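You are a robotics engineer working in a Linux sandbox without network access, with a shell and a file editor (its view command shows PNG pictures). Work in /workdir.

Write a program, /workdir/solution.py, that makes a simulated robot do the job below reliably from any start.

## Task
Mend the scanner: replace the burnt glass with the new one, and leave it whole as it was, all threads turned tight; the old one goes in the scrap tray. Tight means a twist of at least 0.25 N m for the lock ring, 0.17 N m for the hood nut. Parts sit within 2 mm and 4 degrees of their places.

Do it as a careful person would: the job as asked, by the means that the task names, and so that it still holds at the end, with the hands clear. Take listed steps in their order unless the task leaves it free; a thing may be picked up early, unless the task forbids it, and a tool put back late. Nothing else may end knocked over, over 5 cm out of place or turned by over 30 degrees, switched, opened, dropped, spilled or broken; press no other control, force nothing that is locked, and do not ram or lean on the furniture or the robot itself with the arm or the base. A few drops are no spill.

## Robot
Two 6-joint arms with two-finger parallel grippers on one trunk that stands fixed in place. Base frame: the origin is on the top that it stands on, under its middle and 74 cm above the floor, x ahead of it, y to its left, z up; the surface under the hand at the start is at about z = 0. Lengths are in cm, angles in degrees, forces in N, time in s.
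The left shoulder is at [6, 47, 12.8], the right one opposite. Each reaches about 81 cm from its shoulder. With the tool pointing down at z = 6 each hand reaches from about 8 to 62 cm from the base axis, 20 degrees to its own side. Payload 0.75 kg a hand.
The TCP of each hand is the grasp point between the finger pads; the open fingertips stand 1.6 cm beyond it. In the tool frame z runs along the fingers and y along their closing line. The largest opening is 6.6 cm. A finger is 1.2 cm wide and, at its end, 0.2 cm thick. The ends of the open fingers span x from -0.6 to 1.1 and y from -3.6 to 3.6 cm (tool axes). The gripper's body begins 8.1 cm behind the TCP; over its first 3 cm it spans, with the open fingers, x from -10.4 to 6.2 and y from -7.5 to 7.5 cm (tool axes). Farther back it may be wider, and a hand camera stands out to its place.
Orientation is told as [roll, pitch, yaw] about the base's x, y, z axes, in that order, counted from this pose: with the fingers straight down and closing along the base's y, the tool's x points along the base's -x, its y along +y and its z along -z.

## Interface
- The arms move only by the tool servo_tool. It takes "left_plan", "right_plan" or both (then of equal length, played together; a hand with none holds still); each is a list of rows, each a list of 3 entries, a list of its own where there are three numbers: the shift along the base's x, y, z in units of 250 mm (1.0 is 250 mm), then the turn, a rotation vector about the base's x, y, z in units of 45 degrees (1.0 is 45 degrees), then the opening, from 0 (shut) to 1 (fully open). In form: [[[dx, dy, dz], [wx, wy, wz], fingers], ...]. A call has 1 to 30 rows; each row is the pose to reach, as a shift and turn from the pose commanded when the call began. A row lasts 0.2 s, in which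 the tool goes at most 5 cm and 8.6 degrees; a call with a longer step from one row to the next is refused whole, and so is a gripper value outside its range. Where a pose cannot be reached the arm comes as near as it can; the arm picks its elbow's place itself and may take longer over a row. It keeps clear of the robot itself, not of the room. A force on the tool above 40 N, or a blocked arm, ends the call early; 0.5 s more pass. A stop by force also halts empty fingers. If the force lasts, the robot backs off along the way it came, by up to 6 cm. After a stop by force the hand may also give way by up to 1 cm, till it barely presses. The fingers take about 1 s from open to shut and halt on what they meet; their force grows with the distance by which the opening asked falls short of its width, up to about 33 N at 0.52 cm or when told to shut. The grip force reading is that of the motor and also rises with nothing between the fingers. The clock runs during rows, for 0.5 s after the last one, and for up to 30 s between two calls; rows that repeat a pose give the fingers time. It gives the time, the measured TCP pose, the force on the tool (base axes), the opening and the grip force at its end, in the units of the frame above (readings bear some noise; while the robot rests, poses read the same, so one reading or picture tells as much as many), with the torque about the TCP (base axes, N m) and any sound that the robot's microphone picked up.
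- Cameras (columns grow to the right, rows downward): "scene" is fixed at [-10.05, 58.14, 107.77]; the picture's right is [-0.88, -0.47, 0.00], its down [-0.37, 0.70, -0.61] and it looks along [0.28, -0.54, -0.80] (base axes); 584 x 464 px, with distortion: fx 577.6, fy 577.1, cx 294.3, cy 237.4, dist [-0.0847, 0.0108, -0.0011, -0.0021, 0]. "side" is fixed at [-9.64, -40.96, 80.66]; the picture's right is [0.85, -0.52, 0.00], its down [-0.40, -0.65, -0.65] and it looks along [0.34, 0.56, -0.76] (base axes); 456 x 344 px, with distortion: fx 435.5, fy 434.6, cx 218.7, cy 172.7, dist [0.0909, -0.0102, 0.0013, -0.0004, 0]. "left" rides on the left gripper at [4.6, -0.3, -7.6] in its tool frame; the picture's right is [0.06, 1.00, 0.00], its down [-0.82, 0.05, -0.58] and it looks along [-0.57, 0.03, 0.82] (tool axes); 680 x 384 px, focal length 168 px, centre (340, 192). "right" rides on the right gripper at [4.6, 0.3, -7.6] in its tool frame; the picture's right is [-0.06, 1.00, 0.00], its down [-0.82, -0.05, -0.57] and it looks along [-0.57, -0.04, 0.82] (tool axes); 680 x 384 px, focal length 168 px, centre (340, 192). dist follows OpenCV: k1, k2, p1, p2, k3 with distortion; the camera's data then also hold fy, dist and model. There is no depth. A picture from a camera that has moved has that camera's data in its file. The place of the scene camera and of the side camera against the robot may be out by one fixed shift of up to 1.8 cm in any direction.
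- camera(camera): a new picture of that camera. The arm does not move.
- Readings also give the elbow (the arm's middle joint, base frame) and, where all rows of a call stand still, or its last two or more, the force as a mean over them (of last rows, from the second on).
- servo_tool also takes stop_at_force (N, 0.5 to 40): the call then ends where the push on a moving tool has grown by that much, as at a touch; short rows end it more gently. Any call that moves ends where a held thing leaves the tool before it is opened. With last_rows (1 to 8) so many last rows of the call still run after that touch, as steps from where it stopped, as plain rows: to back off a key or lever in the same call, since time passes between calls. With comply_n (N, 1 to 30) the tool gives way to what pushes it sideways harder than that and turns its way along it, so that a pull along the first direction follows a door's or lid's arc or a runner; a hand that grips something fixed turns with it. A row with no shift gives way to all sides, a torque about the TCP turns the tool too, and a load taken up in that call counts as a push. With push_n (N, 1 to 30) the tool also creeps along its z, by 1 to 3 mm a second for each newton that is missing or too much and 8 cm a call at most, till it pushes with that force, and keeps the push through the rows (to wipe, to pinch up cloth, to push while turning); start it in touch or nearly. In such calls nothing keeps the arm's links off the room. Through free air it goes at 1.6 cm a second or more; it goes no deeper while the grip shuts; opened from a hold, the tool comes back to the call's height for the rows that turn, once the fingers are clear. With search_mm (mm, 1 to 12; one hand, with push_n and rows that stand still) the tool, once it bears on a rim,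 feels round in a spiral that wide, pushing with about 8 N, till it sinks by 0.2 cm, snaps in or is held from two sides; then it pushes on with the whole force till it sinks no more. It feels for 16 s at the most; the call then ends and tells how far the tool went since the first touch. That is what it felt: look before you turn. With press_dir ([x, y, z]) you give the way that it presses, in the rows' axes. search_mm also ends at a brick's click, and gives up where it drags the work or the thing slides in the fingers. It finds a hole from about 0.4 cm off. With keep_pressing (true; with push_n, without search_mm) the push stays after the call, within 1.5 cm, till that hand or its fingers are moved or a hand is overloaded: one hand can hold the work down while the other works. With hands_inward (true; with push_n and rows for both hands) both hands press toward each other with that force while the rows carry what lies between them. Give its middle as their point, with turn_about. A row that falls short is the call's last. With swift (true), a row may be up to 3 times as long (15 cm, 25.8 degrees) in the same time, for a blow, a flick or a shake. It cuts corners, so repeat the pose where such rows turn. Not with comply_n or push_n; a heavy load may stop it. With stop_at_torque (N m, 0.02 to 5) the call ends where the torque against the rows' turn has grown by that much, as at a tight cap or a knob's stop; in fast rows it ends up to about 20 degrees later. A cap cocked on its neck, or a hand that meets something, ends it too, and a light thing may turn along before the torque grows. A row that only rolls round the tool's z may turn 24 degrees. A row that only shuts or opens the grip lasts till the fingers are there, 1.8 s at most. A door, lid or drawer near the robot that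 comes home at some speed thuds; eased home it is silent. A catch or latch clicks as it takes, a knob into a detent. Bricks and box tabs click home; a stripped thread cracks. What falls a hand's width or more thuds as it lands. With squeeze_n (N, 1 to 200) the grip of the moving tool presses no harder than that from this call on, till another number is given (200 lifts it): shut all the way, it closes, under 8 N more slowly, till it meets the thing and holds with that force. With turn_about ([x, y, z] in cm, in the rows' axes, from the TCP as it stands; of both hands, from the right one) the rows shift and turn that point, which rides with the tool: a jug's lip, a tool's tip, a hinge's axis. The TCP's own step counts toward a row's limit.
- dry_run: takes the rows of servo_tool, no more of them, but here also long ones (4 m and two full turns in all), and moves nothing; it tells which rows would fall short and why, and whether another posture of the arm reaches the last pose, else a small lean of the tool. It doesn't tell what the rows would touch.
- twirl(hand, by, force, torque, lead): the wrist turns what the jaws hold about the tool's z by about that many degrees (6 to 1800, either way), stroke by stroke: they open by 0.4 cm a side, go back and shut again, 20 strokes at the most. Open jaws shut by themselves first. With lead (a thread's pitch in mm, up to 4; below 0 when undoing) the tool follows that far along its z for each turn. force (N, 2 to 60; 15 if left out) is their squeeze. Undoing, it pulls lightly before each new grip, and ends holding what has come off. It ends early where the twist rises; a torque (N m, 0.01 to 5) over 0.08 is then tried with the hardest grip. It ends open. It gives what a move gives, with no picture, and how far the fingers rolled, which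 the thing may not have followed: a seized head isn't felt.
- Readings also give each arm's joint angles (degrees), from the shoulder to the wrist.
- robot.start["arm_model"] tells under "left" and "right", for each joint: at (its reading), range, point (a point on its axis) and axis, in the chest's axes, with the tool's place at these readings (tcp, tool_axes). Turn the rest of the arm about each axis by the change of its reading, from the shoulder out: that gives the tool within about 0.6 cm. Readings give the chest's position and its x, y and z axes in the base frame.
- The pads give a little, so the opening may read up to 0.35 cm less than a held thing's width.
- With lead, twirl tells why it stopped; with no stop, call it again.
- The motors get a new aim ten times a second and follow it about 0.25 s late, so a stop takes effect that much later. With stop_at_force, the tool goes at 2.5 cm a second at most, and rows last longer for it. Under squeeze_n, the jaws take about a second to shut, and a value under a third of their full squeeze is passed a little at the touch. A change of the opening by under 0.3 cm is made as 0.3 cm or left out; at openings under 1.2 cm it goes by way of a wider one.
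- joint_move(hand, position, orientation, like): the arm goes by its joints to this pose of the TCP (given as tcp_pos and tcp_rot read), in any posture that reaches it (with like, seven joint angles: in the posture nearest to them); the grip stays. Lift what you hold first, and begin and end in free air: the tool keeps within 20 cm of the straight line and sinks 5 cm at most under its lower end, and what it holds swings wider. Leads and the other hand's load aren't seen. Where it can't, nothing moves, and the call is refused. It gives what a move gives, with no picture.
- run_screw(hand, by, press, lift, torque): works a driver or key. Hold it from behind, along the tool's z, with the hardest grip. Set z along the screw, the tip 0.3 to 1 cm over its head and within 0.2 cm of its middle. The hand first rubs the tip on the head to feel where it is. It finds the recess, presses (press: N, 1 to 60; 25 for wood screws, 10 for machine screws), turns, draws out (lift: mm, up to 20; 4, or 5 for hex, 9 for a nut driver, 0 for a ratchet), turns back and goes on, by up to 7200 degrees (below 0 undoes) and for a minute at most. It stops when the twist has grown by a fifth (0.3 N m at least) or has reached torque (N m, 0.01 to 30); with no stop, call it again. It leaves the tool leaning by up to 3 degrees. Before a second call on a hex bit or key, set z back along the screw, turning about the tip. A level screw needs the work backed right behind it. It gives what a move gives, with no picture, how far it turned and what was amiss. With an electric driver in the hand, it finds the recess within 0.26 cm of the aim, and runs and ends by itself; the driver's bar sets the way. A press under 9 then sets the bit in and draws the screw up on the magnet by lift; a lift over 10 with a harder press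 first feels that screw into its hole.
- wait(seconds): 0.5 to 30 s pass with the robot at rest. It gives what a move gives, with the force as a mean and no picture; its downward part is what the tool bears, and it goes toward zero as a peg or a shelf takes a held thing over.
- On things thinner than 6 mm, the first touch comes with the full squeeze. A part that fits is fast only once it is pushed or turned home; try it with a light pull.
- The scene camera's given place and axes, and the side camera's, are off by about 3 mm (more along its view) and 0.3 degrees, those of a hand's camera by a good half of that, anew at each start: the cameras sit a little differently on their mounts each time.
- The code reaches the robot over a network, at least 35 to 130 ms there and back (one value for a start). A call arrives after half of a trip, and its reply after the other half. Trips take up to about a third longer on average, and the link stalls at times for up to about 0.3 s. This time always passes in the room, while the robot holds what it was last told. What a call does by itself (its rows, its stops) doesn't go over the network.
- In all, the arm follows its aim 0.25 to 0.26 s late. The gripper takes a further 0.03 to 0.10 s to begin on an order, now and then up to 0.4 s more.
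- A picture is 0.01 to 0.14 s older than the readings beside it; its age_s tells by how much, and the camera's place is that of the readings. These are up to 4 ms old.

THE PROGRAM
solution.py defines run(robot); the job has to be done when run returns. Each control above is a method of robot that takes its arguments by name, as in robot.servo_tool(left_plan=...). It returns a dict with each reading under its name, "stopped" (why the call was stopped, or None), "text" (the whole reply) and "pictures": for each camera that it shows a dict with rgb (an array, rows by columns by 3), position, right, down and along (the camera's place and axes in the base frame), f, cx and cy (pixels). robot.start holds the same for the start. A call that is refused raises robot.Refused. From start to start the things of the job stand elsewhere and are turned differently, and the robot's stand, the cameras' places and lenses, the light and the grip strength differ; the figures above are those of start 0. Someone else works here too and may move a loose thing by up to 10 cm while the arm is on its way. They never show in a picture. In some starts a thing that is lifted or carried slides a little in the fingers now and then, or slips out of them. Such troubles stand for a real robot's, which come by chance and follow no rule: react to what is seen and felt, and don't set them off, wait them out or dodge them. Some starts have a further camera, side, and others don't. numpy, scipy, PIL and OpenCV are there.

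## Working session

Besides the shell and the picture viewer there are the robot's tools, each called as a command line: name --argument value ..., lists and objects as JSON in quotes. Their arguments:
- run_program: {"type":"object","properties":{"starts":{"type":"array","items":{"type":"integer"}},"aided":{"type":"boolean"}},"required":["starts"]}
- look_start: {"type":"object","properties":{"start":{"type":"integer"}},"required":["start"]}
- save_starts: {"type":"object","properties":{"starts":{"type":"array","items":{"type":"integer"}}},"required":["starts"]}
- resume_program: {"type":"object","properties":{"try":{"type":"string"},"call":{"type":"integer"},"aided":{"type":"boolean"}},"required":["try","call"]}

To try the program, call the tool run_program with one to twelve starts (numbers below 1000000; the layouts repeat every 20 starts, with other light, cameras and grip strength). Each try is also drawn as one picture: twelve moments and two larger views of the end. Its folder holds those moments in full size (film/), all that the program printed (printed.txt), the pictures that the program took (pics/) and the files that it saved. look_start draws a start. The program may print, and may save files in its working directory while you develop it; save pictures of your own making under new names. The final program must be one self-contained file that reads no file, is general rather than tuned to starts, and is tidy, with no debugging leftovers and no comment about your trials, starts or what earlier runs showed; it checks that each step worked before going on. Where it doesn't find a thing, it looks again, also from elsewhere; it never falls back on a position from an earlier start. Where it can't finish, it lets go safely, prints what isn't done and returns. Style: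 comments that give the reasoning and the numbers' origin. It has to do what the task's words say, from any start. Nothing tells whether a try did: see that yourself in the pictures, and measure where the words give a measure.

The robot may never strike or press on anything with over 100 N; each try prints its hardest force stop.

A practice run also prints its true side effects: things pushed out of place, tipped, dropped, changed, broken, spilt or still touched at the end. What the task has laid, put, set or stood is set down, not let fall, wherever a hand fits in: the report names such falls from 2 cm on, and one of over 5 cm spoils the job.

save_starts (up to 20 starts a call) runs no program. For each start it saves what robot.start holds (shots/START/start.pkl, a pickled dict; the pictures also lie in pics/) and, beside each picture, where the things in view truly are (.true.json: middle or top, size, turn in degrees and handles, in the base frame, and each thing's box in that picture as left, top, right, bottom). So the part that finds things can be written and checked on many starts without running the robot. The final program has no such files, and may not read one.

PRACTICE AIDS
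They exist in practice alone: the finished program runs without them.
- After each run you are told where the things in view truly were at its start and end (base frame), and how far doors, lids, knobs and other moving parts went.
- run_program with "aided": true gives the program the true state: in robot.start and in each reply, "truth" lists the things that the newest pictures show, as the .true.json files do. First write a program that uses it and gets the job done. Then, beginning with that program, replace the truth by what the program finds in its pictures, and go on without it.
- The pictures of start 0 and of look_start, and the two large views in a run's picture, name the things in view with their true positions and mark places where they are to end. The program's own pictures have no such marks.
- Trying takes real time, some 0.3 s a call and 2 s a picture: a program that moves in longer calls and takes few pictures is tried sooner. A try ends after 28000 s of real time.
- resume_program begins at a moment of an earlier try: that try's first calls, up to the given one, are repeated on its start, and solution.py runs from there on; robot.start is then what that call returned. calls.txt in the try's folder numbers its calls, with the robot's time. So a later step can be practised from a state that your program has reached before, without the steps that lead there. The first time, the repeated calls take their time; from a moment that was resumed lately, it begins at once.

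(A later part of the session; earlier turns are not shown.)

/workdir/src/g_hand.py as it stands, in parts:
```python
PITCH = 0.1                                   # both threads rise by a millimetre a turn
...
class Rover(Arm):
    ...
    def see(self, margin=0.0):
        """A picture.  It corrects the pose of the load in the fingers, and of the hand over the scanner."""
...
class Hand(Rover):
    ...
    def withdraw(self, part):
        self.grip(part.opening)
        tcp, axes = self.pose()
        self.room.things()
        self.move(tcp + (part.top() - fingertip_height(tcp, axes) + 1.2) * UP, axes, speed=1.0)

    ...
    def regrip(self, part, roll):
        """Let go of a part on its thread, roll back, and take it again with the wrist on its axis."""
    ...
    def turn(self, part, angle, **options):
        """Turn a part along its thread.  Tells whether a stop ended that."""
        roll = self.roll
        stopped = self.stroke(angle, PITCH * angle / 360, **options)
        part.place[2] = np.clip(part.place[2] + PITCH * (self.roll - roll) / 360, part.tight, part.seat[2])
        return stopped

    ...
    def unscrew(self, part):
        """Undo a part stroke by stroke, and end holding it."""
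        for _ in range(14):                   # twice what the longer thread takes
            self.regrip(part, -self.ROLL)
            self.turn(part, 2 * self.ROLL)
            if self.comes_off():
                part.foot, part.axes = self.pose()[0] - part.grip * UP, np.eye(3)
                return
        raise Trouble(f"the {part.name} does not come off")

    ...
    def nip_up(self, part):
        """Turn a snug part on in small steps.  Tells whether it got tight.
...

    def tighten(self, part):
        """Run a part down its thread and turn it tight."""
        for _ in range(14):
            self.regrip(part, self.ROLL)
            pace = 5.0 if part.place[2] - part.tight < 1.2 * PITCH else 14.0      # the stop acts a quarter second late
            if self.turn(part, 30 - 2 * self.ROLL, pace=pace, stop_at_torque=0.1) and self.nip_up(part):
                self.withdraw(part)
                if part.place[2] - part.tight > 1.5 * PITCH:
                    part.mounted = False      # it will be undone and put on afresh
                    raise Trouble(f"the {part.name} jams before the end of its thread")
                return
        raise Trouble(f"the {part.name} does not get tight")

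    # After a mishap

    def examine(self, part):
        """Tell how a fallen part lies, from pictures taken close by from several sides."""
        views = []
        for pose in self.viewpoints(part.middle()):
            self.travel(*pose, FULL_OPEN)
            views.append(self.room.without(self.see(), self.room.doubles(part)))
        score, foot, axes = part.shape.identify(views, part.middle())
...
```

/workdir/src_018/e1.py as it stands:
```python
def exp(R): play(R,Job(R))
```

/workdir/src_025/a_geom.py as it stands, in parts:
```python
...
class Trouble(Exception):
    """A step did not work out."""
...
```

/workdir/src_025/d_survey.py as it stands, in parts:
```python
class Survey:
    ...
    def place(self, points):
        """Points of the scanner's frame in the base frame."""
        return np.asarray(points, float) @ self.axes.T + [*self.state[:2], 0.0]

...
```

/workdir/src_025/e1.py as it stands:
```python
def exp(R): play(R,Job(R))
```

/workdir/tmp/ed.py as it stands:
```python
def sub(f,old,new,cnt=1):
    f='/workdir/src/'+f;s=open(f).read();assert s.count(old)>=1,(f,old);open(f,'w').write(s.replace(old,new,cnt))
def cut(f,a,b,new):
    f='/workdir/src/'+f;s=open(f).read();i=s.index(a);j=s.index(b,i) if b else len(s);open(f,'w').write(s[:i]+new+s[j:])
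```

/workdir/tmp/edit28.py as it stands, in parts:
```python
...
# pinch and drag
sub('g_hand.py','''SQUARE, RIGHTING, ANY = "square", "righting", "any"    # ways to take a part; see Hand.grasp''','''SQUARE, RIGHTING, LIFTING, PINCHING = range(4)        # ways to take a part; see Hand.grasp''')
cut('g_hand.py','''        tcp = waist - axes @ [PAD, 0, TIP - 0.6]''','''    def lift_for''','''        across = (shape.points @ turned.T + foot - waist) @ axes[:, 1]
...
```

```bash
cd /workdir; f=$(ls -d runs/* | tail -1); echo $f; grep -v "dry_run" $f/log.txt | sed -E 's/  +/ /g' | cut -c1-220 | head -120
```

```text
runs/029_start61
0 ===== 11 put on the hood nut t=762.6 real=0
16 drag r hood nut t=762.6 real=4
19 travel r [ -3.84 -33.05 8.04] [ -0. -0.7 119.9] F [-0.7 -0.3 1.4] T 0.03 w 3.79
20 see 0 r [ -3.84 -33.05 8.04] [ -0. -0.7 119.9] F [-0.7 -0.3 1.4] T 0.03 w 3.79 [19.32 -5.2 -0.51] [-0.49 0.1 -0.34 0.34 1.75 0.5 ]
20 behold [ -2.51 -32.52 0.72] 76.5 -154.5 rel [-21.58 -27.52 0.72] TRUE [ -3.3 -33.1 1. ] tilt 71 yaw -90.0
22 see 0 r [ -4.01 -32.8 5.01] [ -0. -0.3 118. ] F [-0.5 1.2 1.8] T 0.02 w 3.79 [19.32 -5.2 -0.51] [-0.49 0.1 -0.34 0.34 1.75 0.5 ]
22 behold [ -2.5 -32.49 0.82] 76.6 -155.8 rel [-21.57 -27.48 0.82] TRUE [ -3.3 -33.1 1. ] tilt 71 yaw -90.0
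25 grip 0.0 r [ -4.07 -32.73 2.42] [ 0.3 -0.2 117. ] F [-0.4 0.4 1.4] T -0.02 w 2.9
27 grip 3.8 r [ -6.41 -28.54 2.42] [ 0.1 0.1 116.8] F [-0.6 -0.3 -0.8] T -0.04 w 3.79
28 PRINT Setback: the hood nut is hard to get at
28 recover l t=784.6 real=18
28 recover r t=784.6 real=18
32 examine r hood nut t=786.6 real=20
37 travel r [ -9.56 -33.97 7.7 ] [ 0.3 -0.1 59.9] F [-1.3 2.4 0.3] T 0.0 w 6.58
38 see 0 r [ -9.56 -33.97 7.7 ] [ 0.3 -0.1 59.9] F [-1.3 2.4 0.3] T 0.0 w 6.58 [19.32 -5.2 -0.51] [-0.49 0.1 -0.34 0.34 1.75 0.5 ]
40 travel r [ -3.48 -33.92 7.74] [ 0.2 -0.4 120.3] F [-2. 0.6 -0.8] T 0.02 w 6.58
41 see 0 r [ -3.48 -33.92 7.74] [ 0.2 -0.4 120.3] F [-2. 0.6 -0.8] T 0.02 w 6.58 [19.32 -5.2 -0.51] [-0.49 0.1 -0.34 0.34 1.75 0.5 ]
43 travel r [ -0.5 -29.02 7.04] [ 0.6 0.4 179.8] F [-0.2 -1.2 -1.9] T -0.01 w 6.58
44 see 0 r [ -0.5 -29.02 7.04] [ 0.6 0.4 179.8] F [-0.2 -1.2 -1.9] T -0.01 w 6.58 [19.32 -5.2 -0.51] [-0.49 0.1 -0.34 0.34 1.75 0.5 ]
44 identify 0.82 1.9
44 examined [ -6.12 -28.87 0.99] [-0.84 -0.43 0.34] 70.2 -152.4 TRUE [ -5.8 -28.9 1. ] tilt 71 yaw -89.0
46 pick r hood nut t=798.9 real=32
48 travel r [ -7.82 -29.82 7.11] [ 0.5 37.8 -152.4] F [ 2.8 -1.1 -0.4] T 0.07 w 3.79
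49 see 0 r [ -7.82 -29.82 7.11] [ 0.5 37.8 -152.4] F [ 2.8 -1.1 -0.4] T 0.07 w 3.79 [19.32 -5.2 -0.51] [-0.49 0.1 -0.34 0.34 1.75 0.5 ]
49 behold [ -5.02 -28.28 0.55] 70.5 -152.7 rel [-24.13 -23.3 0.55] TRUE [ -5.8 -28.9 1. ] tilt 71 yaw -89.0
51 see 0 r [ -7.84 -29.7 4.69] [ -0. 37.9 -152.8] F [-0.5 0.1 1.7] T -0.02 w 3.79 [19.32 -5.2 -0.51] [-0.49 0.1 -0.34 0.34 1.75 0.5 ]
51 behold [ -4.98 -28.3 0.6 ] 70.8 -153.2 rel [-24.09 -23.31 0.6 ] TRUE [ -5.8 -28.9 1. ] tilt 71 yaw -89.0
54 grip 0.0 r [ -7.65 -29.67 1.91] [ 0.2 38.3 -153.2] F [-1. 0.6 0. ] T -0.02 w 2.23
56 see 0 tip [ 1.59 -0.01 2.84] hold [-30.96 0.19] mid [ -6.19 -28.97 3.56] rel [-25.3 -24. 3.56] TRUE [ -5.8 -29. 3.4] tilt 71 yaw -89.0
56 park r t=813.3 real=40
61 travel r [ 0. -23.76 5.98] [ 0.4 -32.8 74.4] F [-1.5 0.5 -0.9] T 0.0 w 2.23
62 see 0 tip [ 1.59 -0. 2.84] hold [-31.08 0.06] mid [ 0.05 -23.56 4.13] rel [-19.1 -18.53 4.13] TRUE [ 0.2 -23.7 4. ] tilt 1 yaw 109.0
62 set_down r [ 0. -23.5 0. ] 75.0 t=824.9 real=49
69 lower True [ -0.06 -23.27 0.14] rel [-19.21 -18.24 0.14] [-0.6 -3.5 13.4]
70 grip 3.8 r [ -0.14 -23.56 3.38] [ 1.1 -32.6 74. ] F [-0.2 0.7 -0.2] T 0.0 w 3.84
72 see 0 r [ -0.09 -23.41 6.3 ] [ 1.5 -33.2 73.9] F [-0.4 1.3 -1. ] T 0.03 w 3.84 [19.32 -5.2 -0.51] [-0.49 0.1 -0.34 0.34 1.75 0.5 ]
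72 behold [ -0.06 -23.41 0.17] 0.0 75.6 rel [-19.21 -18.38 0.17] TRUE [ 0.1 -23.5 1.4] tilt 0 yaw 109.0
74 pick r hood nut t=835.3 real=57
76 travel r [ 0.3 -23.46 7.49] [ -1.1 1.1 104.4] F [ 0.1 -1.9 -0.9] T -0.04 w 3.84
77 see 0 r [ 0.3 -23.46 7.49] [ -1.1 1.1 104.4] F [ 0.1 -1.9 -0.9] T -0.04 w 3.84 [19.32 -5.2 -0.51] [-0.49 0.1 -0.34 0.34 1.75 0.5 ]
77 behold [ -0.18 -23.43 0.16] 0.0 75.5 rel [-19.33 -18.41 0.16] TRUE [ 0.1 -23.5 1.4] tilt 0 yaw 109.0
78 settle off [0.11 0.07 0.16]
79 see 0 r [ -0.07 -23.36 5.56] [ -0.2 0.2 104.7] F [0.1 0.1 1.2] T -0.01 w 3.84 [19.32 -5.2 -0.51] [-0.49 0.1 -0.34 0.34 1.75 0.5 ]
79 behold [ -0.18 -23.45 0.16] 0.0 75.6 rel [-19.33 -18.42 0.16] TRUE [ 0.1 -23.5 1.4] tilt 0 yaw 109.0
81 grip 0.0 r [ -0.18 -23.44 3.54] [ -0. -0.2 104.9] F [-0.7 0.9 0.2] T -0.03 w 2.26
83 see 0 tip [0.01 0. 3.41] hold [-0.2 0. ] mid [ -0.27 -23.47 3.88] rel [-19.42 -18.45 3.88] TRUE [ 0. -23.5 3.8] tilt 0 yaw 110.0
83 insert r t=846.2 real=64
85 travel r [ 14.78 -19.86 5.51] [-0. 0.2 44.8] F [-1.3 -0.3 -0.9] T -0.01 w 2.26
86 travel r [ 19.25 -12.16 11.95] [-0. 0.2 44.7] F [0.1 1.2 0.2] T -0.01 w 2.26
87 see 3 tip [ 0.02 -0.01 3.36] hold [-0.31 0. ] mid [ 19.18 -12.26 9.95] rel [-0.04 -7.03 9.95] TRUE [ 19.5 -12.1 9.8] tilt 1 yaw 49.0
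89 lower False [ 19.34 -12.32 8.04] rel [ 0.12 -7.08 8.04] [-0.3 -0.2 1.2]
90 see 3 tip [0.03 0.01 3.36] hold [-0.5 0. ] mid [ 19.34 -12.3 9.45] rel [ 0.12 -7.07 9.45] TRUE [ 19.6 -12.1 9.3] tilt 0 yaw 48.0
94 lower True [ 19.17 -12.19 7.37] rel [-0.05 -6.97 7.37] [-2. 0.7 8.9]
95 see 3 tip [ 0.03 -0. 3.34] hold [-0.22 0.01] mid [ 19.19 -12.2 8.8 ] rel [-0.03 -6.98 8.8 ] TRUE [ 19.5 -12. 8.6] tilt 0 yaw 49.0
95 start_thread r t=860.4 real=75
96 turn -136 False roll -159.48 tw 0.07 r [ 19.24 -12.1 10.69] [ 0.1 0.4 -90.8] F [-1.1 -0.5 9.4] T 0.07 w 2.26
97 pull False r [ 19.25 -12.1 10.71] [ -0.1 0.5 -90.9] F [ 0.4 2.4 -13.5] T -0.06 w 2.26
97 tighten r hood nut t=864.3 real=78
98 grip 3.8 r [ 19.21 -11.92 10.69] [ -0.3 1.1 -91.1] F [0.1 2.3 0.3] T 0.04 w 3.84
102 grip 0.0 r [ 19.21 -12.19 10.33] [ -0.5 0.6 -132.5] F [ 0.7 2.4 -0.6] T 0.02 w 2.26
103 turn -290 False roll -130.15 tw 0.05 r [ 19.25 -12.21 10.3 ] [ 0.4 0.7 -61.8] F [1.8 1. 0. ] T 0.05 w 2.26
104 grip 3.8 r [ 19.19 -12.17 10.29] [ 0.2 0.9 -61.9] F [-0.4 0.6 -0.5] T -0.04 w 3.77
106 grip 0.0 r [ 19.25 -12.12 10.32] [ -0.5 0.8 -132.6] F [ 0.4 1.4 -0.5] T 0.06 w 2.26
107 turn -290 False roll -130.48 tw 0.08 r [ 19.22 -12.13 10.29] [ 0.6 0.7 -61.9] F [ 0.4 2. -0.9] T 0.08 w 2.26
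108 grip 3.8 r [ 19.17 -12.12 10.31] [ 0.4 0.9 -62.2] F [ 0. 0.5 -0.7] T -0.03 w 3.74
112 grip 0.0 r [ 19.25 -12.14 10.39] [ -0.5 0.7 -132.2] F [0.9 2. 1.5] T -0.02 w 2.26
113 turn -290 False roll -129.58 tw 0.14 r [ 19.24 -12.14 10.34] [ 0.6 0.6 -61. ] F [1.3 2.2 0.1] T 0.14 w 2.23
114 grip 3.8 r [ 19.16 -12.13 10.33] [ 0.4 0.8 -61.3] F [-0.5 1.6 0.3] T 0.0 w 3.84
117 grip 0.0 r [ 19.22 -12.18 10.36] [ -0.6 0.6 -131.7] F [ 1.1 -0.3 -0.3] T 0.02 w 2.23
118 turn -290 False roll -129.6 tw 0.06 r [ 19.25 -12.19 10.32] [ 0.4 0.7 -61.2] F [1. 0.3 0.4] T 0.06 w 2.23
119 grip 3.8 r [ 19.18 -12.14 10.32] [ 0.2 0.9 -61.4] F [ 0.2 0.9 -0.7] T -0.03 w 3.84
122 grip 0.0 r [ 19.16 -12.24 10.18] [ -0.5 -0. -132. ] F [-0.4 -1.2 0.4] T 0.03 w 2.23
123 turn -290 False roll -129.67 tw 0.07 r [ 19.32 -12.29 10.14] [ -0.1 0.3 -61.5] F [-0.2 -0.3 1.2] T 0.07 w 2.23
124 grip 3.8 r [ 19.21 -12.42 10.15] [ -0.6 0.1 -61.7] F [-1. -1. -1.3] T -0.02 w 3.84
127 grip 0.0 r [ 19.18 -12.22 10.17] [ -0.7 -0.3 -132. ] F [0.3 0.2 0.7] T 0.06 w 2.26
128 turn -290 False roll -129.66 tw 0.07 r [ 19.31 -12.23 10.12] [ -0.3 0.2 -61.5] F [ 0.2 -0.9 0.8] T 0.07 w 2.23
129 grip 3.8 r [ 19.24 -12.35 10.15] [ -0.7 0.1 -61.7] F [-0.8 -1.9 -0.5] T 0.0 w 3.84
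131 grip 0.0 r [ 19.26 -12.15 10.14] [ -0.8 -0.2 -132.3] F [ 1.3 -0.1 0.9] T 0.07 w 2.26
133 turn -290 False roll -130.16 tw 0.08 r [ 19.25 -12.14 10.09] [ -0.5 0.5 -62.2] F [-1. -0.7 -0.6] T 0.08 w 2.26
134 grip 3.8 r [ 19.19 -12.16 10.1 ] [ -0.7 0.5 -62.4] F [-0.4 -0.7 -0.1] T -0.01 w 3.84
138 grip 0.0 r [ 19.09 -12.32 9.97] [ -0.7 -0.5 -133.1] F [-1.2 -0.2 0.5] T -0.04 w 2.26
139 !! servo_tool ['stopped in row 3 (right hand): the torque grew by the amount asked; the commanded pose is now the measured one']
139 turn -290 True roll 149.66 tw -0.17 r [ 19.06 -12.29 9.97] [ -0.7 -0.7 -142.3] F [ 0.2 -0.4 -1. ] T -0.17 w 2.26
140 turn -4 False roll 146.46 tw 0.22 r [ 19.06 -12.28 9.96] [ -0.7 -0.6 -145.5] F [ 1. 0.9 -1. ] T 0.22 w 2.26
141 turn -4 False roll 142.81 tw 0.21 r [ 19.05 -12.27 9.96] [ -0.6 -0.7 -149.1] F [0.6 0.9 0. ] T 0.21 w 2.26
142 turn -4 False roll 138.85 tw 0.31 r [ 19.06 -12.25 9.97] [ -0.6 -0.7 -153.1] F [1.2 0.8 0.1] T 0.31 w 2.26
143 turn -4 False roll 134.99 tw 0.36 r [ 19.05 -12.23 9.97] [ -0.5 -0.8 -156.9] F [ 1. 1.1 -0.1] T 0.36 w 2.26
144 turn -4 False roll 130.8 tw 0.38 r [ 19.01 -12.23 9.98] [ -0.5 -0.8 -161. ] F [-0.3 0.2 0.4] T 0.38 w 2.26
145 grip 3.8 r [ 19.06 -12.25 9.97] [ -0.4 -0.7 -161.1] F [ 0.7 0. -0.6] T -0.03 w 3.77
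146 ===== 12 put on the hood nut t=984.6 real=162
150 travel r [ 33.65 -41.89 31.31] [-0.1 0.3 10.7] F [-1.1 0.2 -1.5] T 0.04 w 3.77
150 pick l hood nut t=995.2 real=167
151 travel l [26.85 11.87 7.5 ] [ -0. 0.9 -59.7] F [-2.5 1.9 0.1] T 0.01 w 3.72
152 see 0 l [26.85 11.87 7.5 ] [ -0. 0.9 -59.7] F [-2.5 1.9 0.1] T 0.01 w 3.72 [19.29 -5.23 -0.5 ] [ 0.86 -0.08 -0.23 -0.02 -1.84 1.23]
152 behold [26.65 10.88 -0.02] 0.0 -177.8 rel [ 7.22 16.17 -0.02] TRUE [26.5 11.4 1.4] tilt 0 yaw 125.0
153 settle off [-0.02 -0.15 0.23]
154 see 0 l [26.62 10.73 5.45] [ -0.1 0.1 -59.7] F [ 0.6 -0.2 0.9] T -0.07 w 3.72 [19.29 -5.23 -0.5 ] [ 0.86 -0.08 -0.23 -0.02 -1.84 1.23]
154 behold [26.64 10.89 0.01] 0.0 -177.8 rel [ 7.21 16.18 0.01] TRUE [26.5 11.4 1.4] tilt 0 yaw 125.0
157 grip 0.0 l [26.7 10.96 3.22] [ 0.4 -0.4 -60.1] F [ 0.2 -0.4 -0.3] T -0.01 w 2.23
159 see 0 tip [-0.01 -0. 3.19] hold [-0.29 0.01] mid [26.66 11.2 3.45] rel [ 7.23 16.5 3.45] TRUE [26.5 11.7 3.4] tilt 1 yaw 125.0
159 insert l t=1008.4 real=176
161 travel l [23.82 9.74 5.41] [ 0.3 0.1 -45.6] F [-0.8 1.6 -2.2] T -0.01 w 2.23
163 travel l [19.4 1.61 11.87] [ -0. 0.1 -45.5] F [ 0.2 -1.5 0.5] T -0.04 w 2.23
164 see 2 tip [0.01 0.01 3.13] hold [-0.38 0.02] mid [19.39 1.64 10.12] rel [ 0.05 6.85 10.12] TRUE [19.5 1.9 10.1] tilt 1 yaw 140.0
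164 settle off [ 0.04 -0.15 0.02]
168 lower False [19.33 1.8 7.83] rel [-0.01 7.01 7.83] [ 0.5 -0.1 0.6]
169 see 2 tip [0. 0.01 3.14] hold [-0.38 0.02] mid [19.34 1.82 9.2 ] rel [-0.01 7.02 9.2 ] TRUE [19.4 2.1 9.2] tilt 1 yaw 140.0
172 lower True [19.4 1.78 7.21] rel [0.06 6.98 7.21] [ 0.7 -0.1 11.1]
173 see 3 tip [-0.01 0.01 3.13] hold [-0.19 -0. ] mid [19.38 1.75 8.65] rel [0.01 6.94 8.65] TRUE [19.5 2. 8.6] tilt 0 yaw 140.0
173 start_thread l t=1021.6 real=187
174 turn -187 False roll -159.71 tw 0.07 l [19.33 1.75 10.3 ] [ 0.2 -0.1 128.2] F [0.4 1.2 7.2] T 0.07 w 2.23
175 pull False l [19.33 1.76 10.3 ] [ 0.2 -0.1 128.1] F [ 2. -3.8 -6.1] T -0.03 w 2.23
175 tighten l hood nut t=1026.0 real=190
176 grip 3.8 l [19.34 1.69 10.29] [ 0.5 0.2 128.1] F [ 0.5 -3. 0.8] T 0.04 w 3.84
179 grip 0.0 l [19.36 1.68 10.31] [ 0.2 0.5 87.7] F [ 0.8 -1.7 1.8] T -0.04 w 2.26
180 turn -290 False roll -129.79 tw 0.05 l [19.39 1.72 10.25] [ 0.4 0.1 158.1] F [ 0.3 -2.3 1.6] T 0.05 w 2.26
181 grip 3.8 l [19.37 1.68 10.25] [ 0.5 0.1 157.9] F [ 0.2 -0.5 0.2] T -0.04 w 3.77
185 grip 0.0 l [19.36 1.84 10.21] [ 0.2 0.1 87.3] F [ 1. 2.6 -0.2] T 0.0 w 2.23
186 turn -290 False roll -129.97 tw 0.11 l [19.26 1.77 10.16] [ 0.2 -0.1 157.8] F [0.3 0.2 3. ] T 0.11 w 2.23
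187 grip 3.8 l [19.34 1.73 10.15] [ 0.2 0.2 157.9] F [ 1. -1.2 0.3] T 0.02 w 3.84
```

```bash
cd /workdir; cat > tmp/edit30.py <<'E'
from ed import *
cut('g_hand.py','    def tighten(self, part):','    # After a mishap','''    def tighten(self, part):
        """Run a part down its thread and turn it tight."""
        tight = False
        for _ in range(14):
            self.regrip(part, self.ROLL)
            pace = 5.0 if part.place[2] - part.tight < 1.2 * PITCH else 14.0      # the stop acts a quarter second late
            if tight := self.turn(part, 30 - 2 * self.ROLL, pace=pace, stop_at_torque=0.1) and self.nip_up(part):
                break
        self.withdraw(part)
        if not tight or part.place[2] - part.tight > 1.5 * PITCH:
            part.mounted = False              # it will be taken off and put on afresh
            raise Trouble(f"the {part.name} " + ("jams before the end of its thread" if tight else "does not get tight"))

''')
sub('g_hand.py','''        tight = False
        for _ in range(14):''','''        for _ in range(14):''')
E
cd tmp; python3 edit30.py; cd ..; ./build.sh e1.py
```

```text
(no output)
```

run_program --starts '[33,73,74,75,76,77,78,79,65,66,68,70]' --aided true

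```text
start 33: the program ran to its end; ended at 1061 s after 585 calls; force stops 0; side effects: none; picture: runs/030_start33/film.png
truly, at the start (base frame, cm): new glass middle [31.8, 33.8, 0.8], turned 56.0 degrees; seal ring middle [24.5, 5.0, 8.8], turned -90.0 degrees; air hood middle [24.5, 5.0, 9.4], turned -90.0 degrees; lock ring middle [24.5, 5.0, 8.3], turned -90.0 degrees; hood nut middle [24.5, 12.0, 8.0], turned -90.0 degrees; hood nut middle [24.5, -2.0, 8.0], turned -90.0 degrees; burnt glass middle [24.5, 5.0, 8.0], turned -90.0 degrees; scrap tray top [43.0, -14.1, 0.4], turned -122.0 degrees; leaflet middle [46.8, 18.8, 13.3], turned -89.0 degrees; scrap tray middle [43.0, -14.1, 1.3], turned -122.0 degrees
truly, at the end (base frame, cm): new glass middle [24.5, 5.0, 8.0], turned 161.0 degrees; seal ring middle [24.5, 5.0, 8.8], turned 104.0 degrees; air hood middle [24.5, 5.1, 9.4], turned -90.0 degrees; lock ring middle [24.5, 5.0, 8.3], turned -161.0 degrees; hood nut middle [24.5, 12.0, 8.0], turned -41.0 degrees; hood nut middle [24.5, -2.0, 8.0], turned -55.0 degrees; burnt glass middle [42.9, -13.9, 1.2], turned -105.0 degrees; scrap tray top [43.1, -14.0, 0.4], turned -122.0 degrees; leaflet middle [46.8, 18.8, 13.3], turned -89.0 degrees; scrap tray middle [43.1, -14.0, 1.3], turned -122.0 degrees

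start 73: the program ran to its end; ended at 1053 s after 602 calls; force stops 0; side effects: none; picture: runs/030_start73/film.png
truly, at the start (base frame, cm): new glass middle [31.8, 33.8, 0.8], turned 56.0 degrees; seal ring middle [24.5, 5.0, 8.8], turned -90.0 degrees; air hood middle [24.5, 5.0, 9.4], turned -90.0 degrees; lock ring middle [24.5, 5.0, 8.3], turned -90.0 degrees; hood nut middle [24.5, 12.0, 8.0], turned -90.0 degrees; hood nut middle [24.5, -2.0, 8.0], turned -90.0 degrees; burnt glass middle [24.5, 5.0, 8.0], turned -90.0 degrees; scrap tray top [43.0, -14.1, 0.4], turned -122.0 degrees; leaflet middle [46.8, 18.8, 13.3], turned -89.0 degrees; scrap tray middle [43.0, -14.1, 1.3], turned -122.0 degrees
truly, at the end (base frame, cm): new glass middle [24.5, 5.1, 8.0], turned 161.0 degrees; seal ring middle [24.5, 5.1, 8.8], turned -167.0 degrees; air hood middle [24.6, 5.0, 9.4], turned -90.0 degrees; lock ring middle [24.5, 5.0, 8.3], turned -60.0 degrees; hood nut middle [24.5, 12.0, 8.0], turned -39.0 degrees; hood nut middle [24.5, -2.0, 8.0], turned -17.0 degrees; burnt glass middle [43.0, -14.0, 1.2], turned -104.0 degrees; scrap tray top [43.1, -14.0, 0.4], turned -122.0 degrees; leaflet middle [46.8, 18.8, 13.3], turned -89.0 degrees; scrap tray middle [43.1, -14.0, 1.3], turned -122.0 degrees

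start 74: the program ran to its end; ended at 1077 s after 601 calls; force stops 0; side effects: none; picture: runs/030_start74/film.png
truly, at the start (base frame, cm): new glass middle [27.0, 27.0, 0.8], turned -175.0 degrees; seal ring middle [34.5, 0.0, 8.8], turned -90.0 degrees; air hood middle [34.5, 0.0, 9.4], turned -90.0 degrees; lock ring middle [34.5, 0.0, 8.3], turned -90.0 degrees; hood nut middle [34.5, 7.0, 8.0], turned -90.0 degrees; hood nut middle [34.5, -7.0, 8.0], turned -90.0 degrees; burnt glass middle [34.5, 0.0, 8.0], turned -90.0 degrees; scrap tray top [47.3, -32.2, 0.4], turned -80.0 degrees; scrap tray middle [47.3, -32.2, 1.3], turned -80.0 degrees; leaflet middle [60.5, 7.3, 13.3], turned -96.0 degrees
truly, at the end (base frame, cm): new glass middle [34.4, 0.0, 8.0], turned -175.0 degrees; air hood middle [34.4, 0.1, 9.4], turned -90.0 degrees; lock ring middle [34.5, 0.0, 8.3], turned -154.0 degrees; hood nut middle [34.5, 7.0, 8.0], turned -96.0 degrees; hood nut middle [34.5, -7.0, 8.0], turned -9.0 degrees; burnt glass middle [47.5, -32.3, 1.2], turned -120.0 degrees; scrap tray top [47.3, -32.2, 0.4], turned -80.0 degrees; scrap tray middle [47.3, -32.2, 1.3], turned -80.0 degrees
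Setback: the hood nut sits askew in the fingers

start 75: the program ran to its end; ended at 1011 s after 554 calls; force stops 0; side effects: none; picture: runs/030_start75/film.png
truly, at the start (base frame, cm): new glass middle [13.9, 1.8, 0.8], turned -151.0 degrees; seal ring middle [24.5, 0.0, 8.8], turned -90.0 degrees; air hood middle [24.5, 0.0, 9.4], turned -90.0 degrees; lock ring middle [24.5, 0.0, 8.3], turned -90.0 degrees; hood nut middle [24.5, 7.0, 8.0], turned -90.0 degrees; hood nut middle [24.5, -7.0, 8.0], turned -90.0 degrees; burnt glass middle [24.5, 0.0, 8.0], turned -90.0 degrees; scrap tray top [27.9, -19.0, 0.4], turned -93.0 degrees; scrap tray middle [27.9, -19.0, 1.3], turned -93.0 degrees; leaflet middle [55.1, 4.2, 13.3], turned -91.0 degrees
truly, at the end (base frame, cm): new glass middle [24.5, 0.1, 8.0], turned 148.0 degrees; seal ring middle [24.5, 0.1, 8.8], turned 29.0 degrees; air hood middle [24.6, 0.1, 9.4], turned -90.0 degrees; lock ring middle [24.5, 0.0, 8.3], turned 17.0 degrees; hood nut middle [24.5, 7.0, 8.0], turned -74.0 degrees; hood nut middle [24.5, -7.0, 8.0], turned 79.0 degrees; burnt glass middle [27.9, -19.1, 1.2], turned -89.0 degrees; scrap tray top [27.9, -19.0, 0.4], turned -93.0 degrees; scrap tray middle [27.9, -19.0, 1.3], turned -93.0 degrees

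start 76: the program ran to its end; ended at 1115 s after 655 calls; force stops 0; side effects: none; picture: runs/030_start76/film.png
truly, at the start (base frame, cm): new glass middle [4.0, 12.8, 0.8], turned -156.0 degrees; air hood middle [19.5, 10.0, 9.4], turned -90.0 degrees; lock ring middle [19.5, 10.0, 8.3], turned -90.0 degrees; hood nut middle [19.5, 17.0, 8.0], turned -90.0 degrees; hood nut middle [19.5, 3.0, 8.0], turned -90.0 degrees; burnt glass middle [19.5, 10.0, 8.0], turned -90.0 degrees; scrap tray top [17.1, -11.9, 0.4], turned -58.0 degrees; leaflet middle [43.7, 20.5, 13.3], turned -73.0 degrees
truly, at the end (base frame, cm): new glass middle [19.5, 10.0, 8.0], turned 129.0 degrees; air hood middle [19.5, 10.1, 9.4], turned -90.0 degrees; lock ring middle [19.5, 10.0, 8.3], turned 167.0 degrees; hood nut middle [19.5, 17.0, 8.0], turned 140.0 degrees; hood nut middle [19.5, 3.0, 8.0], turned 79.0 degrees; burnt glass middle [17.3, -11.9, 1.2], turned -150.0 degrees; scrap tray top [17.1, -11.8, 0.4], turned -58.0 degrees; leaflet middle [43.7, 20.5, 13.3], turned -73.0 degrees
Setback: stopped in row 16 (left hand): the held thing left the tool; the commanded pose is now the measured one
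Setback: stopped in row 6 (left hand): the held thing left the tool; the commanded pose is now the measured one

start 77: the program ran to its end; ended at 1023 s after 610 calls; force stops 0; side effects: none; picture: runs/030_start77/film.png
truly, at the start (base frame, cm): new glass middle [11.1, 15.4, 0.8], turned -43.0 degrees; seal ring middle [24.5, 10.0, 8.8], turned -90.0 degrees; air hood middle [24.5, 10.0, 9.4], turned -90.0 degrees; lock ring middle [24.5, 10.0, 8.3], turned -90.0 degrees; hood nut middle [24.5, 17.0, 8.0], turned -90.0 degrees; hood nut middle [24.5, 3.0, 8.0], turned -90.0 degrees; burnt glass middle [24.5, 10.0, 8.0], turned -90.0 degrees; scrap tray top [19.9, -22.5, 0.4], turned -70.0 degrees; leaflet middle [52.5, 17.5, 13.3], turned -84.0 degrees; scrap tray middle [19.9, -22.5, 1.3], turned -70.0 degrees
truly, at the end (base frame, cm): new glass middle [24.6, 10.0, 8.0], turned -13.0 degrees; seal ring middle [24.6, 10.0, 8.8], turned 180.0 degrees; air hood middle [24.5, 10.1, 9.4], turned -90.0 degrees; lock ring middle [24.5, 10.0, 8.3], turned -46.0 degrees; hood nut middle [24.5, 17.0, 8.0], turned -43.0 degrees; hood nut middle [24.5, 3.0, 8.0], turned 114.0 degrees; burnt glass middle [19.9, -22.3, 1.2], turned -148.0 degrees; scrap tray top [19.9, -22.5, 0.4], turned -70.0 degrees; leaflet middle [52.5, 17.5, 13.3], turned -84.0 degrees; scrap tray middle [19.9, -22.5, 1.3], turned -70.0 degrees
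Setback: the seal ring does not sit right

start 78: the program ran to its end; ended at 1045 s after 595 calls; force stops 0; side effects: none; picture: runs/030_start78/film.png
truly, at the start (base frame, cm): new glass middle [21.2, 30.0, 0.8], turned 28.0 degrees; seal ring middle [29.5, 0.0, 8.8], turned -90.0 degrees; air hood middle [29.5, 0.0, 9.4], turned -90.0 degrees; lock ring middle [29.5, 0.0, 8.3], turned -90.0 degrees; hood nut middle [29.5, 7.0, 8.0], turned -90.0 degrees; hood nut middle [29.5, -7.0, 8.0], turned -90.0 degrees; burnt glass middle [29.5, 0.0, 8.0], turned -90.0 degrees; scrap tray top [28.7, -33.8, 0.4], turned -117.0 degrees; leaflet middle [47.1, 4.0, 13.3], turned -81.0 degrees; scrap tray middle [28.7, -33.8, 1.3], turned -117.0 degrees
truly, at the end (base frame, cm): new glass middle [29.5, 0.1, 8.0], turned 28.0 degrees; seal ring middle [29.5, 0.1, 8.8], turned 104.0 degrees; air hood middle [29.4, 0.1, 9.4], turned -90.0 degrees; lock ring middle [29.5, 0.0, 8.3], turned -87.0 degrees; hood nut middle [29.5, 7.0, 8.0], turned -46.0 degrees; hood nut middle [29.5, -7.0, 8.0], turned -51.0 degrees; burnt glass middle [28.6, -33.8, 1.2], turned -106.0 degrees; scrap tray top [28.7, -33.8, 0.4], turned -117.0 degrees; scrap tray middle [28.7, -33.8, 1.3], turned -117.0 degrees

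start 79: the program ran to its end; ended at 867 s after 625 calls; force stops 0; side effects: none; picture: runs/030_start79/film.png
truly, at the start (base frame, cm): new glass middle [9.5, 19.6, 0.8], turned 42.0 degrees; seal ring middle [14.5, 5.0, 8.8], turned -90.0 degrees; air hood middle [14.5, 5.0, 9.4], turned -90.0 degrees; lock ring middle [14.5, 5.0, 8.3], turned -90.0 degrees; hood nut middle [14.5, 12.0, 8.0], turned -90.0 degrees; hood nut middle [14.5, -2.0, 8.0], turned -90.0 degrees; burnt glass middle [14.5, 5.0, 8.0], turned -90.0 degrees; scrap tray top [14.1, -21.4, 0.4], turned -95.0 degrees; leaflet middle [39.4, 7.0, 13.3], turned -91.0 degrees; scrap tray middle [14.1, -21.4, 1.3], turned -95.0 degrees
truly, at the end (base frame, cm): new glass middle [14.5, 5.1, 8.0], turned 87.0 degrees; seal ring middle [14.5, 5.1, 8.8], turned -165.0 degrees; air hood middle [14.6, 5.0, 9.4], turned -90.0 degrees; lock ring middle [14.5, 5.0, 8.3], turned -60.0 degrees; hood nut middle [18.8, 21.7, 1.4], turned 178.0 degrees; hood nut middle [20.2, -23.4, 1.2], turned 25.0 degrees; burnt glass middle [14.1, -21.2, 1.2], turned -59.0 degrees; scrap tray top [14.1, -21.4, 0.4], turned -95.0 degrees; scrap tray middle [14.1, -21.4, 1.3], turned -95.0 degrees; leaflet middle [39.4, 7.0, 13.3], turned -91.0 degrees
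Setback: stopped in row 5 (right hand): the held thing left the tool; the commanded pose is now the measured one
Setback: stopped in row 6 (right hand): the held thing left the tool; the commanded pose is now the measured one
Setback: the hood nut is hard to get at
Setback: the hood nut is hard to get at
Setback: the hood nut is hard to get at
Setback: the hood nut is hard to get at
Setback: the hood nut is hard to get at
Setback: the hood nut is hard to get at
Setback: the hood nut is hard to get at
STOPPED put on the hood nut

start 65: the program ran to its end; ended at 1025 s after 639 calls; force stops 0; side effects: none; picture: runs/030_start65/film.png
truly, at the start (base frame, cm): new glass middle [11.0, 13.7, 0.8], turned -162.0 degrees; air hood middle [14.5, 0.0, 9.4], turned -90.0 degrees; lock ring middle [14.5, 0.0, 8.3], turned -90.0 degrees; hood nut middle [14.5, 7.0, 8.0], turned -90.0 degrees; hood nut middle [14.5, -7.0, 8.0], turned -90.0 degrees; burnt glass middle [14.5, 0.0, 8.0], turned -90.0 degrees; scrap tray top [35.0, -25.0, 0.4], turned -86.0 degrees; leaflet middle [38.8, 16.8, 13.3], turned -101.0 degrees; scrap tray middle [35.0, -25.0, 1.3], turned -86.0 degrees
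truly, at the end (base frame, cm): new glass middle [14.5, 0.1, 8.0], turned -131.0 degrees; seal ring middle [14.5, 0.1, 8.8], turned -105.0 degrees; air hood middle [14.6, 0.1, 9.4], turned -90.0 degrees; lock ring middle [14.5, 0.0, 8.3], turned -41.0 degrees; hood nut middle [14.5, 7.0, 8.0], turned 108.0 degrees; hood nut middle [14.5, -7.0, 8.0], turned -48.0 degrees; burnt glass middle [35.1, -25.0, 1.2], turned -91.0 degrees; scrap tray top [35.0, -24.9, 0.4], turned -86.0 degrees; leaflet middle [38.8, 16.8, 13.3], turned -101.0 degrees; scrap tray middle [35.0, -24.9, 1.3], turned -86.0 degrees

start 66: the program ran to its end; ended at 1030 s after 601 calls; force stops 0; side effects: none; picture: runs/030_start66/film.png
truly, at the start (base frame, cm): new glass middle [11.8, 22.7, 0.8], turned -103.0 degrees; seal ring middle [29.5, 10.0, 8.8], turned -90.0 degrees; air hood middle [29.5, 10.0, 9.4], turned -90.0 degrees; lock ring middle [29.5, 10.0, 8.3], turned -90.0 degrees; hood nut middle [29.5, 17.0, 8.0], turned -90.0 degrees; hood nut middle [29.5, 3.0, 8.0], turned -90.0 degrees; burnt glass middle [29.5, 10.0, 8.0], turned -90.0 degrees; scrap tray top [31.3, -20.1, 0.4], turned -111.0 degrees; scrap tray middle [31.3, -20.1, 1.3], turned -111.0 degrees; leaflet middle [53.4, 23.9, 13.3], turned -71.0 degrees
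truly, at the end (base frame, cm): new glass middle [29.5, 10.0, 8.0], turned -73.0 degrees; air hood middle [29.5, 10.1, 9.4], turned -90.0 degrees; lock ring middle [29.5, 10.0, 8.3], turned 52.0 degrees; hood nut middle [29.5, 17.0, 8.0], turned -48.0 degrees; hood nut middle [29.5, 3.0, 8.0], turned 90.0 degrees; burnt glass middle [31.4, -20.1, 1.2], turned -166.0 degrees; scrap tray top [31.3, -20.1, 0.4], turned -111.0 degrees; leaflet middle [53.4, 23.9, 13.3], turned -71.0 degrees; scrap tray middle [31.3, -20.1, 1.3], turned -111.0 degrees

start 68: the program ran to its end; ended at 1065 s after 628 calls; force stops 0; side effects: none; picture: runs/030_start68/film.png
truly, at the start (base frame, cm): new glass middle [21.2, 16.2, 0.8], turned 74.0 degrees; seal ring middle [19.5, 0.0, 8.8], turned -90.0 degrees; air hood middle [19.5, 0.0, 9.4], turned -90.0 degrees; lock ring middle [19.5, 0.0, 8.3], turned -90.0 degrees; hood nut middle [19.5, 7.0, 8.0], turned -90.0 degrees; hood nut middle [19.5, -7.0, 8.0], turned -90.0 degrees; burnt glass middle [19.5, 0.0, 8.0], turned -90.0 degrees; scrap tray top [19.9, -31.1, 0.4], turned -78.0 degrees; leaflet middle [45.0, 1.1, 13.3], turned -81.0 degrees; scrap tray middle [19.9, -31.1, 1.3], turned -78.0 degrees
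truly, at the end (base frame, cm): new glass middle [19.6, 0.0, 8.0], turned 119.0 degrees; seal ring middle [19.5, 0.1, 8.8], turned -60.0 degrees; air hood middle [19.5, 0.1, 9.4], turned -90.0 degrees; lock ring middle [19.5, 0.0, 8.3], turned -18.0 degrees; hood nut middle [19.5, 7.0, 8.0], turned -171.0 degrees; hood nut middle [19.5, -7.0, 8.0], turned -32.0 degrees; burnt glass middle [20.0, -31.1, 1.2], turned -90.0 degrees; scrap tray top [19.9, -31.1, 0.4], turned -78.0 degrees; scrap tray middle [19.9, -31.1, 1.3], turned -78.0 degrees

start 70: the program ran to its end; ended at 1125 s after 665 calls; force stops 0; side effects: none; picture: runs/030_start70/film.png
truly, at the start (base frame, cm): new glass middle [0.9, 19.3, 0.8], turned -155.0 degrees; air hood middle [14.5, 10.0, 9.4], turned -90.0 degrees; lock ring middle [14.5, 10.0, 8.3], turned -90.0 degrees; hood nut middle [14.5, 17.0, 8.0], turned -90.0 degrees; hood nut middle [14.5, 3.0, 8.0], turned -90.0 degrees; burnt glass middle [14.5, 10.0, 8.0], turned -90.0 degrees; scrap tray top [29.4, -18.3, 0.4], turned -104.0 degrees; leaflet middle [39.5, 13.8, 13.3], turned -94.0 degrees; scrap tray middle [29.4, -18.3, 1.3], turned -104.0 degrees
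truly, at the end (base frame, cm): new glass middle [14.4, 10.0, 8.0], turned -154.0 degrees; air hood middle [14.4, 10.0, 9.4], turned -90.0 degrees; lock ring middle [14.5, 10.0, 8.3], turned 82.0 degrees; hood nut middle [14.5, 17.0, 8.0], turned -22.0 degrees; hood nut middle [14.5, 3.0, 8.0], turned -92.0 degrees; burnt glass middle [29.3, -17.9, 1.2], turned -164.0 degrees; scrap tray top [29.5, -18.1, 0.4], turned -104.0 degrees; leaflet middle [39.5, 13.8, 13.3], turned -94.0 degrees; scrap tray middle [29.5, -18.1, 1.3], turned -104.0 degrees
```

```bash
cd /workdir; sed -n '/left the tool/,$p' runs/030_start79/log.txt | grep -E "PRINT|TRUTH|examined|drag|spot|behold|=====|grip 0|identify" | sed -E 's/  +/ /g' | cut -c1-330 | awk '/hard to get/{n++} n<3' | grep -v "^[0-9]* grip 0.0 l" | head -70; ls runs/030_start79/*scene.png runs/030_start79/ck*
```

```text
148 PRINT Setback: stopped in row 5 (right hand): the held thing left the tool; the commanded pose is now the measured one
150 TRUTH [('new glass', [9.5, 19.6, 0.8], 0), ('seal ring', [14.5, 5.0, 8.8], 0), ('air hood', [14.5, 5.0, 9.4], 0), ('lock ring', [14.5, 5.0, 8.3], 0), ('hood nut', [18.8, 21.7, 1.4], 0), ('hood nut', [21.5, -11.8, 1.4], 180), ('burnt glass', [14.5, 5.0, 8.0], 0), ('scrap tray', [14.1, -21.4, 1.3], 0), ('leaflet', [39.4, 7.0, 
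157 spot hood nut 1.7 [ 21.5 -12.75 0. ] 0 TRUE [ 21.5 -11.8 1.4] tilt 180 yaw 90.0
164 identify 0.86 1.2
164 examined [ 21.59 -12.46 1.4 ] [ 0. 0. -1.] 180.0 -0.2 TRUE [ 21.5 -11.8 1.4] tilt 180 yaw 90.0
164 ===== 3 take off the hood t=271.5 real=207
192 behold [ 0.04 19.91 0.02] 0.4 -44.9 rel [-15. 15.11 0.02] TRUE [-0.2 20.4 3.2] tilt 0 yaw -134.0
192 ===== 4 take off the lock ring t=310.0 real=238
237 behold [24.05 27.5 0.09] 0.0 167.6 rel [ 8.95 23.06 0.09] TRUE [23.4 28. 1.3] tilt 0 yaw -91.0
237 ===== 5 take off the seal ring t=387.0 real=299
259 behold [28.53 36.47 -0.05] 0.1 -44.5 rel [13.28 32.09 -0.05] TRUE [27.7 37. 0.5] tilt 0 yaw -134.0
259 ===== 6 put the burnt glass in the tray t=414.4 real=322
272 grip 0.0 r [15.15 4.69 9.62] [ 0.3 0.5 44.2] F [-0.9 -1. 0.1] T 0.03 w 3.49
277 spot scrap tray 0.71 [ 14. -21.75 0. ] 84 TRUE [ 14.1 -21.4 1.3] tilt 0 yaw -95.0
279 spot scrap tray 0.71 [ 14. -21.75 0. ] -90 TRUE [ 14.1 -21.4 1.3] tilt 0 yaw -95.0
287 behold [ 14.04 -21.63 0.35] 0.0 30.3 rel [ -0.56 -26.1 0.35] TRUE [ 14.1 -21.2 1.2] tilt 0 yaw -59.0
287 ===== 7 put on the new glass t=453.6 real=354
292 behold [ 9.96 18.98 0.05] 0.1 0.0 rel [-5.13 14.46 0.05] TRUE [ 9.5 19.6 0.8] tilt 0 yaw 42.0
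294 behold [ 9.98 18.99 0.08] 0.2 0.0 rel [-5.11 14.47 0.08] TRUE [ 9.5 19.6 0.8] tilt 0 yaw 42.0
315 behold [14.9 4.48 7.46] 0.7 44.7 rel [ 0.01 -0. 7.46] TRUE [14.6 5. 8.1] tilt 0 yaw 87.0
315 ===== 8 put on the seal ring t=487.4 real=421
321 behold [28.85 36.54 -0.05] 0.1 -44.5 rel [13.58 32.22 -0.05] TRUE [27.7 37. 0.5] tilt 0 yaw -134.0
323 behold [28.81 36.53 -0.01] 0.1 -44.5 rel [13.54 32.21 -0.01] TRUE [27.7 37. 0.5] tilt 0 yaw -134.0
345 behold [14.86 4.57 8.35] 0.1 -75.1 rel [-0.03 0.08 8.35] TRUE [14.5 5.1 8.8] tilt 0 yaw -165.0
345 ===== 9 put on the lock ring t=522.5 real=473
350 behold [24.28 27.37 0.13] 0.1 167.6 rel [ 9.13 22.99 0.13] TRUE [23.4 28. 1.3] tilt 0 yaw -91.0
352 behold [24.32 27.37 0.11] 0.1 167.5 rel [ 9.17 22.99 0.11] TRUE [23.4 28. 1.3] tilt 0 yaw -91.0
412 ===== 10 put on the hood t=632.4 real=617
420 behold [ 0.14 19.79 0.09] 0.5 -44.7 rel [-14.91 15.12 0.09] TRUE [-0.2 20.4 3.2] tilt 0 yaw -134.0
423 behold [ 0.12 19.78 0.09] 0.6 -44.6 rel [-14.93 15.11 0.09] TRUE [-0.2 20.4 3.2] tilt 0 yaw -134.0
458 behold [14.9 4.42 6.25] 0.4 -0.6 rel [ 0.06 -0.12 6.25] TRUE [14.6 5. 9.4] tilt 0 yaw -90.0
458 ===== 11 put on the hood nut t=678.9 real=657
465 behold [ 21.55 -12.19 2.83] 179.6 -0.2 rel [ 6.88 -16.66 2.83] TRUE [ 21.5 -11.8 1.4] tilt 180 yaw 90.0
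468 behold [ 21.54 -12.2 2.85] 179.5 -0.2 rel [ 6.87 -16.67 2.85] TRUE [ 21.5 -11.8 1.4] tilt 180 yaw 90.0
471 grip 0.0 r [ 22.33 -12.66 1.46] [ -0.7 38.1 -30.8] F [ 0. 0.3 -0.2] T -0.02 w 2.24
475 PRINT Setback: stopped in row 6 (right hand): the held thing left the tool; the commanded pose is now the measured one
477 TRUTH [('new glass', [14.5, 5.1, 8.0], 0), ('seal ring', [14.5, 5.1, 8.8], 0), ('air hood', [14.6, 5.0, 9.4], 0), ('lock ring', [14.5, 5.0, 8.3], 0), ('hood nut', [18.8, 21.7, 1.4], 0), ('hood nut', [20.2, -23.4, 1.2], 90), ('burnt glass', [14.1, -21.2, 1.2], 0), ('scrap tray', [14.1, -21.4, 1.3], 0), ('leaflet', [39.4, 7.0,
485 spot hood nut 1.54 [ 20.25 -24.25 0. ] 0 TRUE [ 20.2 -23.4 1.2] tilt 90 yaw 25.0
500 identify 0.62 1.5
500 examined [ 20.15 -23.95 1.19] [ 0.42 -0.91 -0.03] 91.5 -64.9 TRUE [ 20.2 -23.4 1.2] tilt 90 yaw 25.0
500 PRINT Setback: the hood nut is hard to get at
502 TRUTH [('new glass', [14.5, 5.1, 8.0], 0), ('seal ring', [14.5, 5.1, 8.8], 0), ('air hood', [14.6, 5.0, 9.4], 0), ('lock ring', [14.5, 5.0, 8.3], 0), ('hood nut', [18.8, 21.7, 1.4], 0), ('hood nut', [20.2, -23.4, 1.2], 90), ('burnt glass', [14.1, -21.2, 1.2], 0), ('scrap tray', [14.1, -21.4, 1.3], 0), ('leaflet', [39.4, 7.0,
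520 identify 0.6 1.7
520 examined [ 20.15 -23.91 1.17] [ 0.42 -0.91 -0.01] 90.7 -64.9 TRUE [ 20.2 -23.4 1.2] tilt 90 yaw 25.0
520 PRINT Setback: the hood nut is hard to get at
522 TRUTH [('new glass', [14.5, 5.1, 8.0], 0), ('seal ring', [14.5, 5.1, 8.8], 0), ('air hood', [14.6, 5.0, 9.4], 0), ('lock ring', [14.5, 5.0, 8.3], 0), ('hood nut', [18.8, 21.7, 1.4], 0), ('hood nut', [20.2, -23.4, 1.2], 90), ('burnt glass', [14.1, -21.2, 1.2], 0), ('scrap tray', [14.1, -21.4, 1.3], 0), ('leaflet', [39.4, 7.0,
540 identify 0.61 1.4
540 examined [ 20.17 -23.92 1.2 ] [ 0.43 -0.9 -0.04] 92.0 -64.5 TRUE [ 20.2 -23.4 1.2] tilt 90 yaw 25.0
runs/030_start79/ck0001_0.pkl
runs/030_start79/ck0009_1.pkl
runs/030_start79/ck0081_2.pkl
runs/030_start79/ck0164_3.pkl
runs/030_start79/ck0192_4.pkl
runs/030_start79/ck0237_5.pkl
runs/030_start79/ck0259_6.pkl
runs/030_start79/ck0287_7.pkl
runs/030_start79/ck0315_8.pkl
runs/030_start79/ck0345_9.pkl
runs/030_start79/ck0412_10.pkl
runs/030_start79/ck0458_11.pkl
runs/030_start79/p0150_scene.png
runs/030_start79/p0477_scene.png
runs/030_start79/p0502_scene.png
runs/030_start79/p0522_scene.png
runs/030_start79/p0542_scene.png
runs/030_start79/p0562_scene.png
runs/030_start79/p0582_scene.png
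runs/030_start79/p0602_scene.png
runs/030_start79/p0622_scene.png
```

```bash
cd /workdir; ls runs/030_start79/p049*.png runs/030_start79/p050*.png runs/030_start79/p048*.png; python3 - <<'E'
import cv2,glob,numpy as np
fs=sorted(glob.glob('runs/030_start79/p049*see.png')+glob.glob('runs/030_start79/p0500*see.png'))[:3]
ims=[cv2.resize(cv2.imread(f)[60:330,200:480],None,fx=1.6,fy=1.6,interpolation=cv2.INTER_CUBIC) for f in fs]
cv2.imwrite('tmp/v.png',np.hstack(ims))
E
```

```text
runs/030_start79/p0485_see.png
runs/030_start79/p0494_see.png
runs/030_start79/p0497_see.png
runs/030_start79/p0500_see.png
runs/030_start79/p0502_scene.png
```

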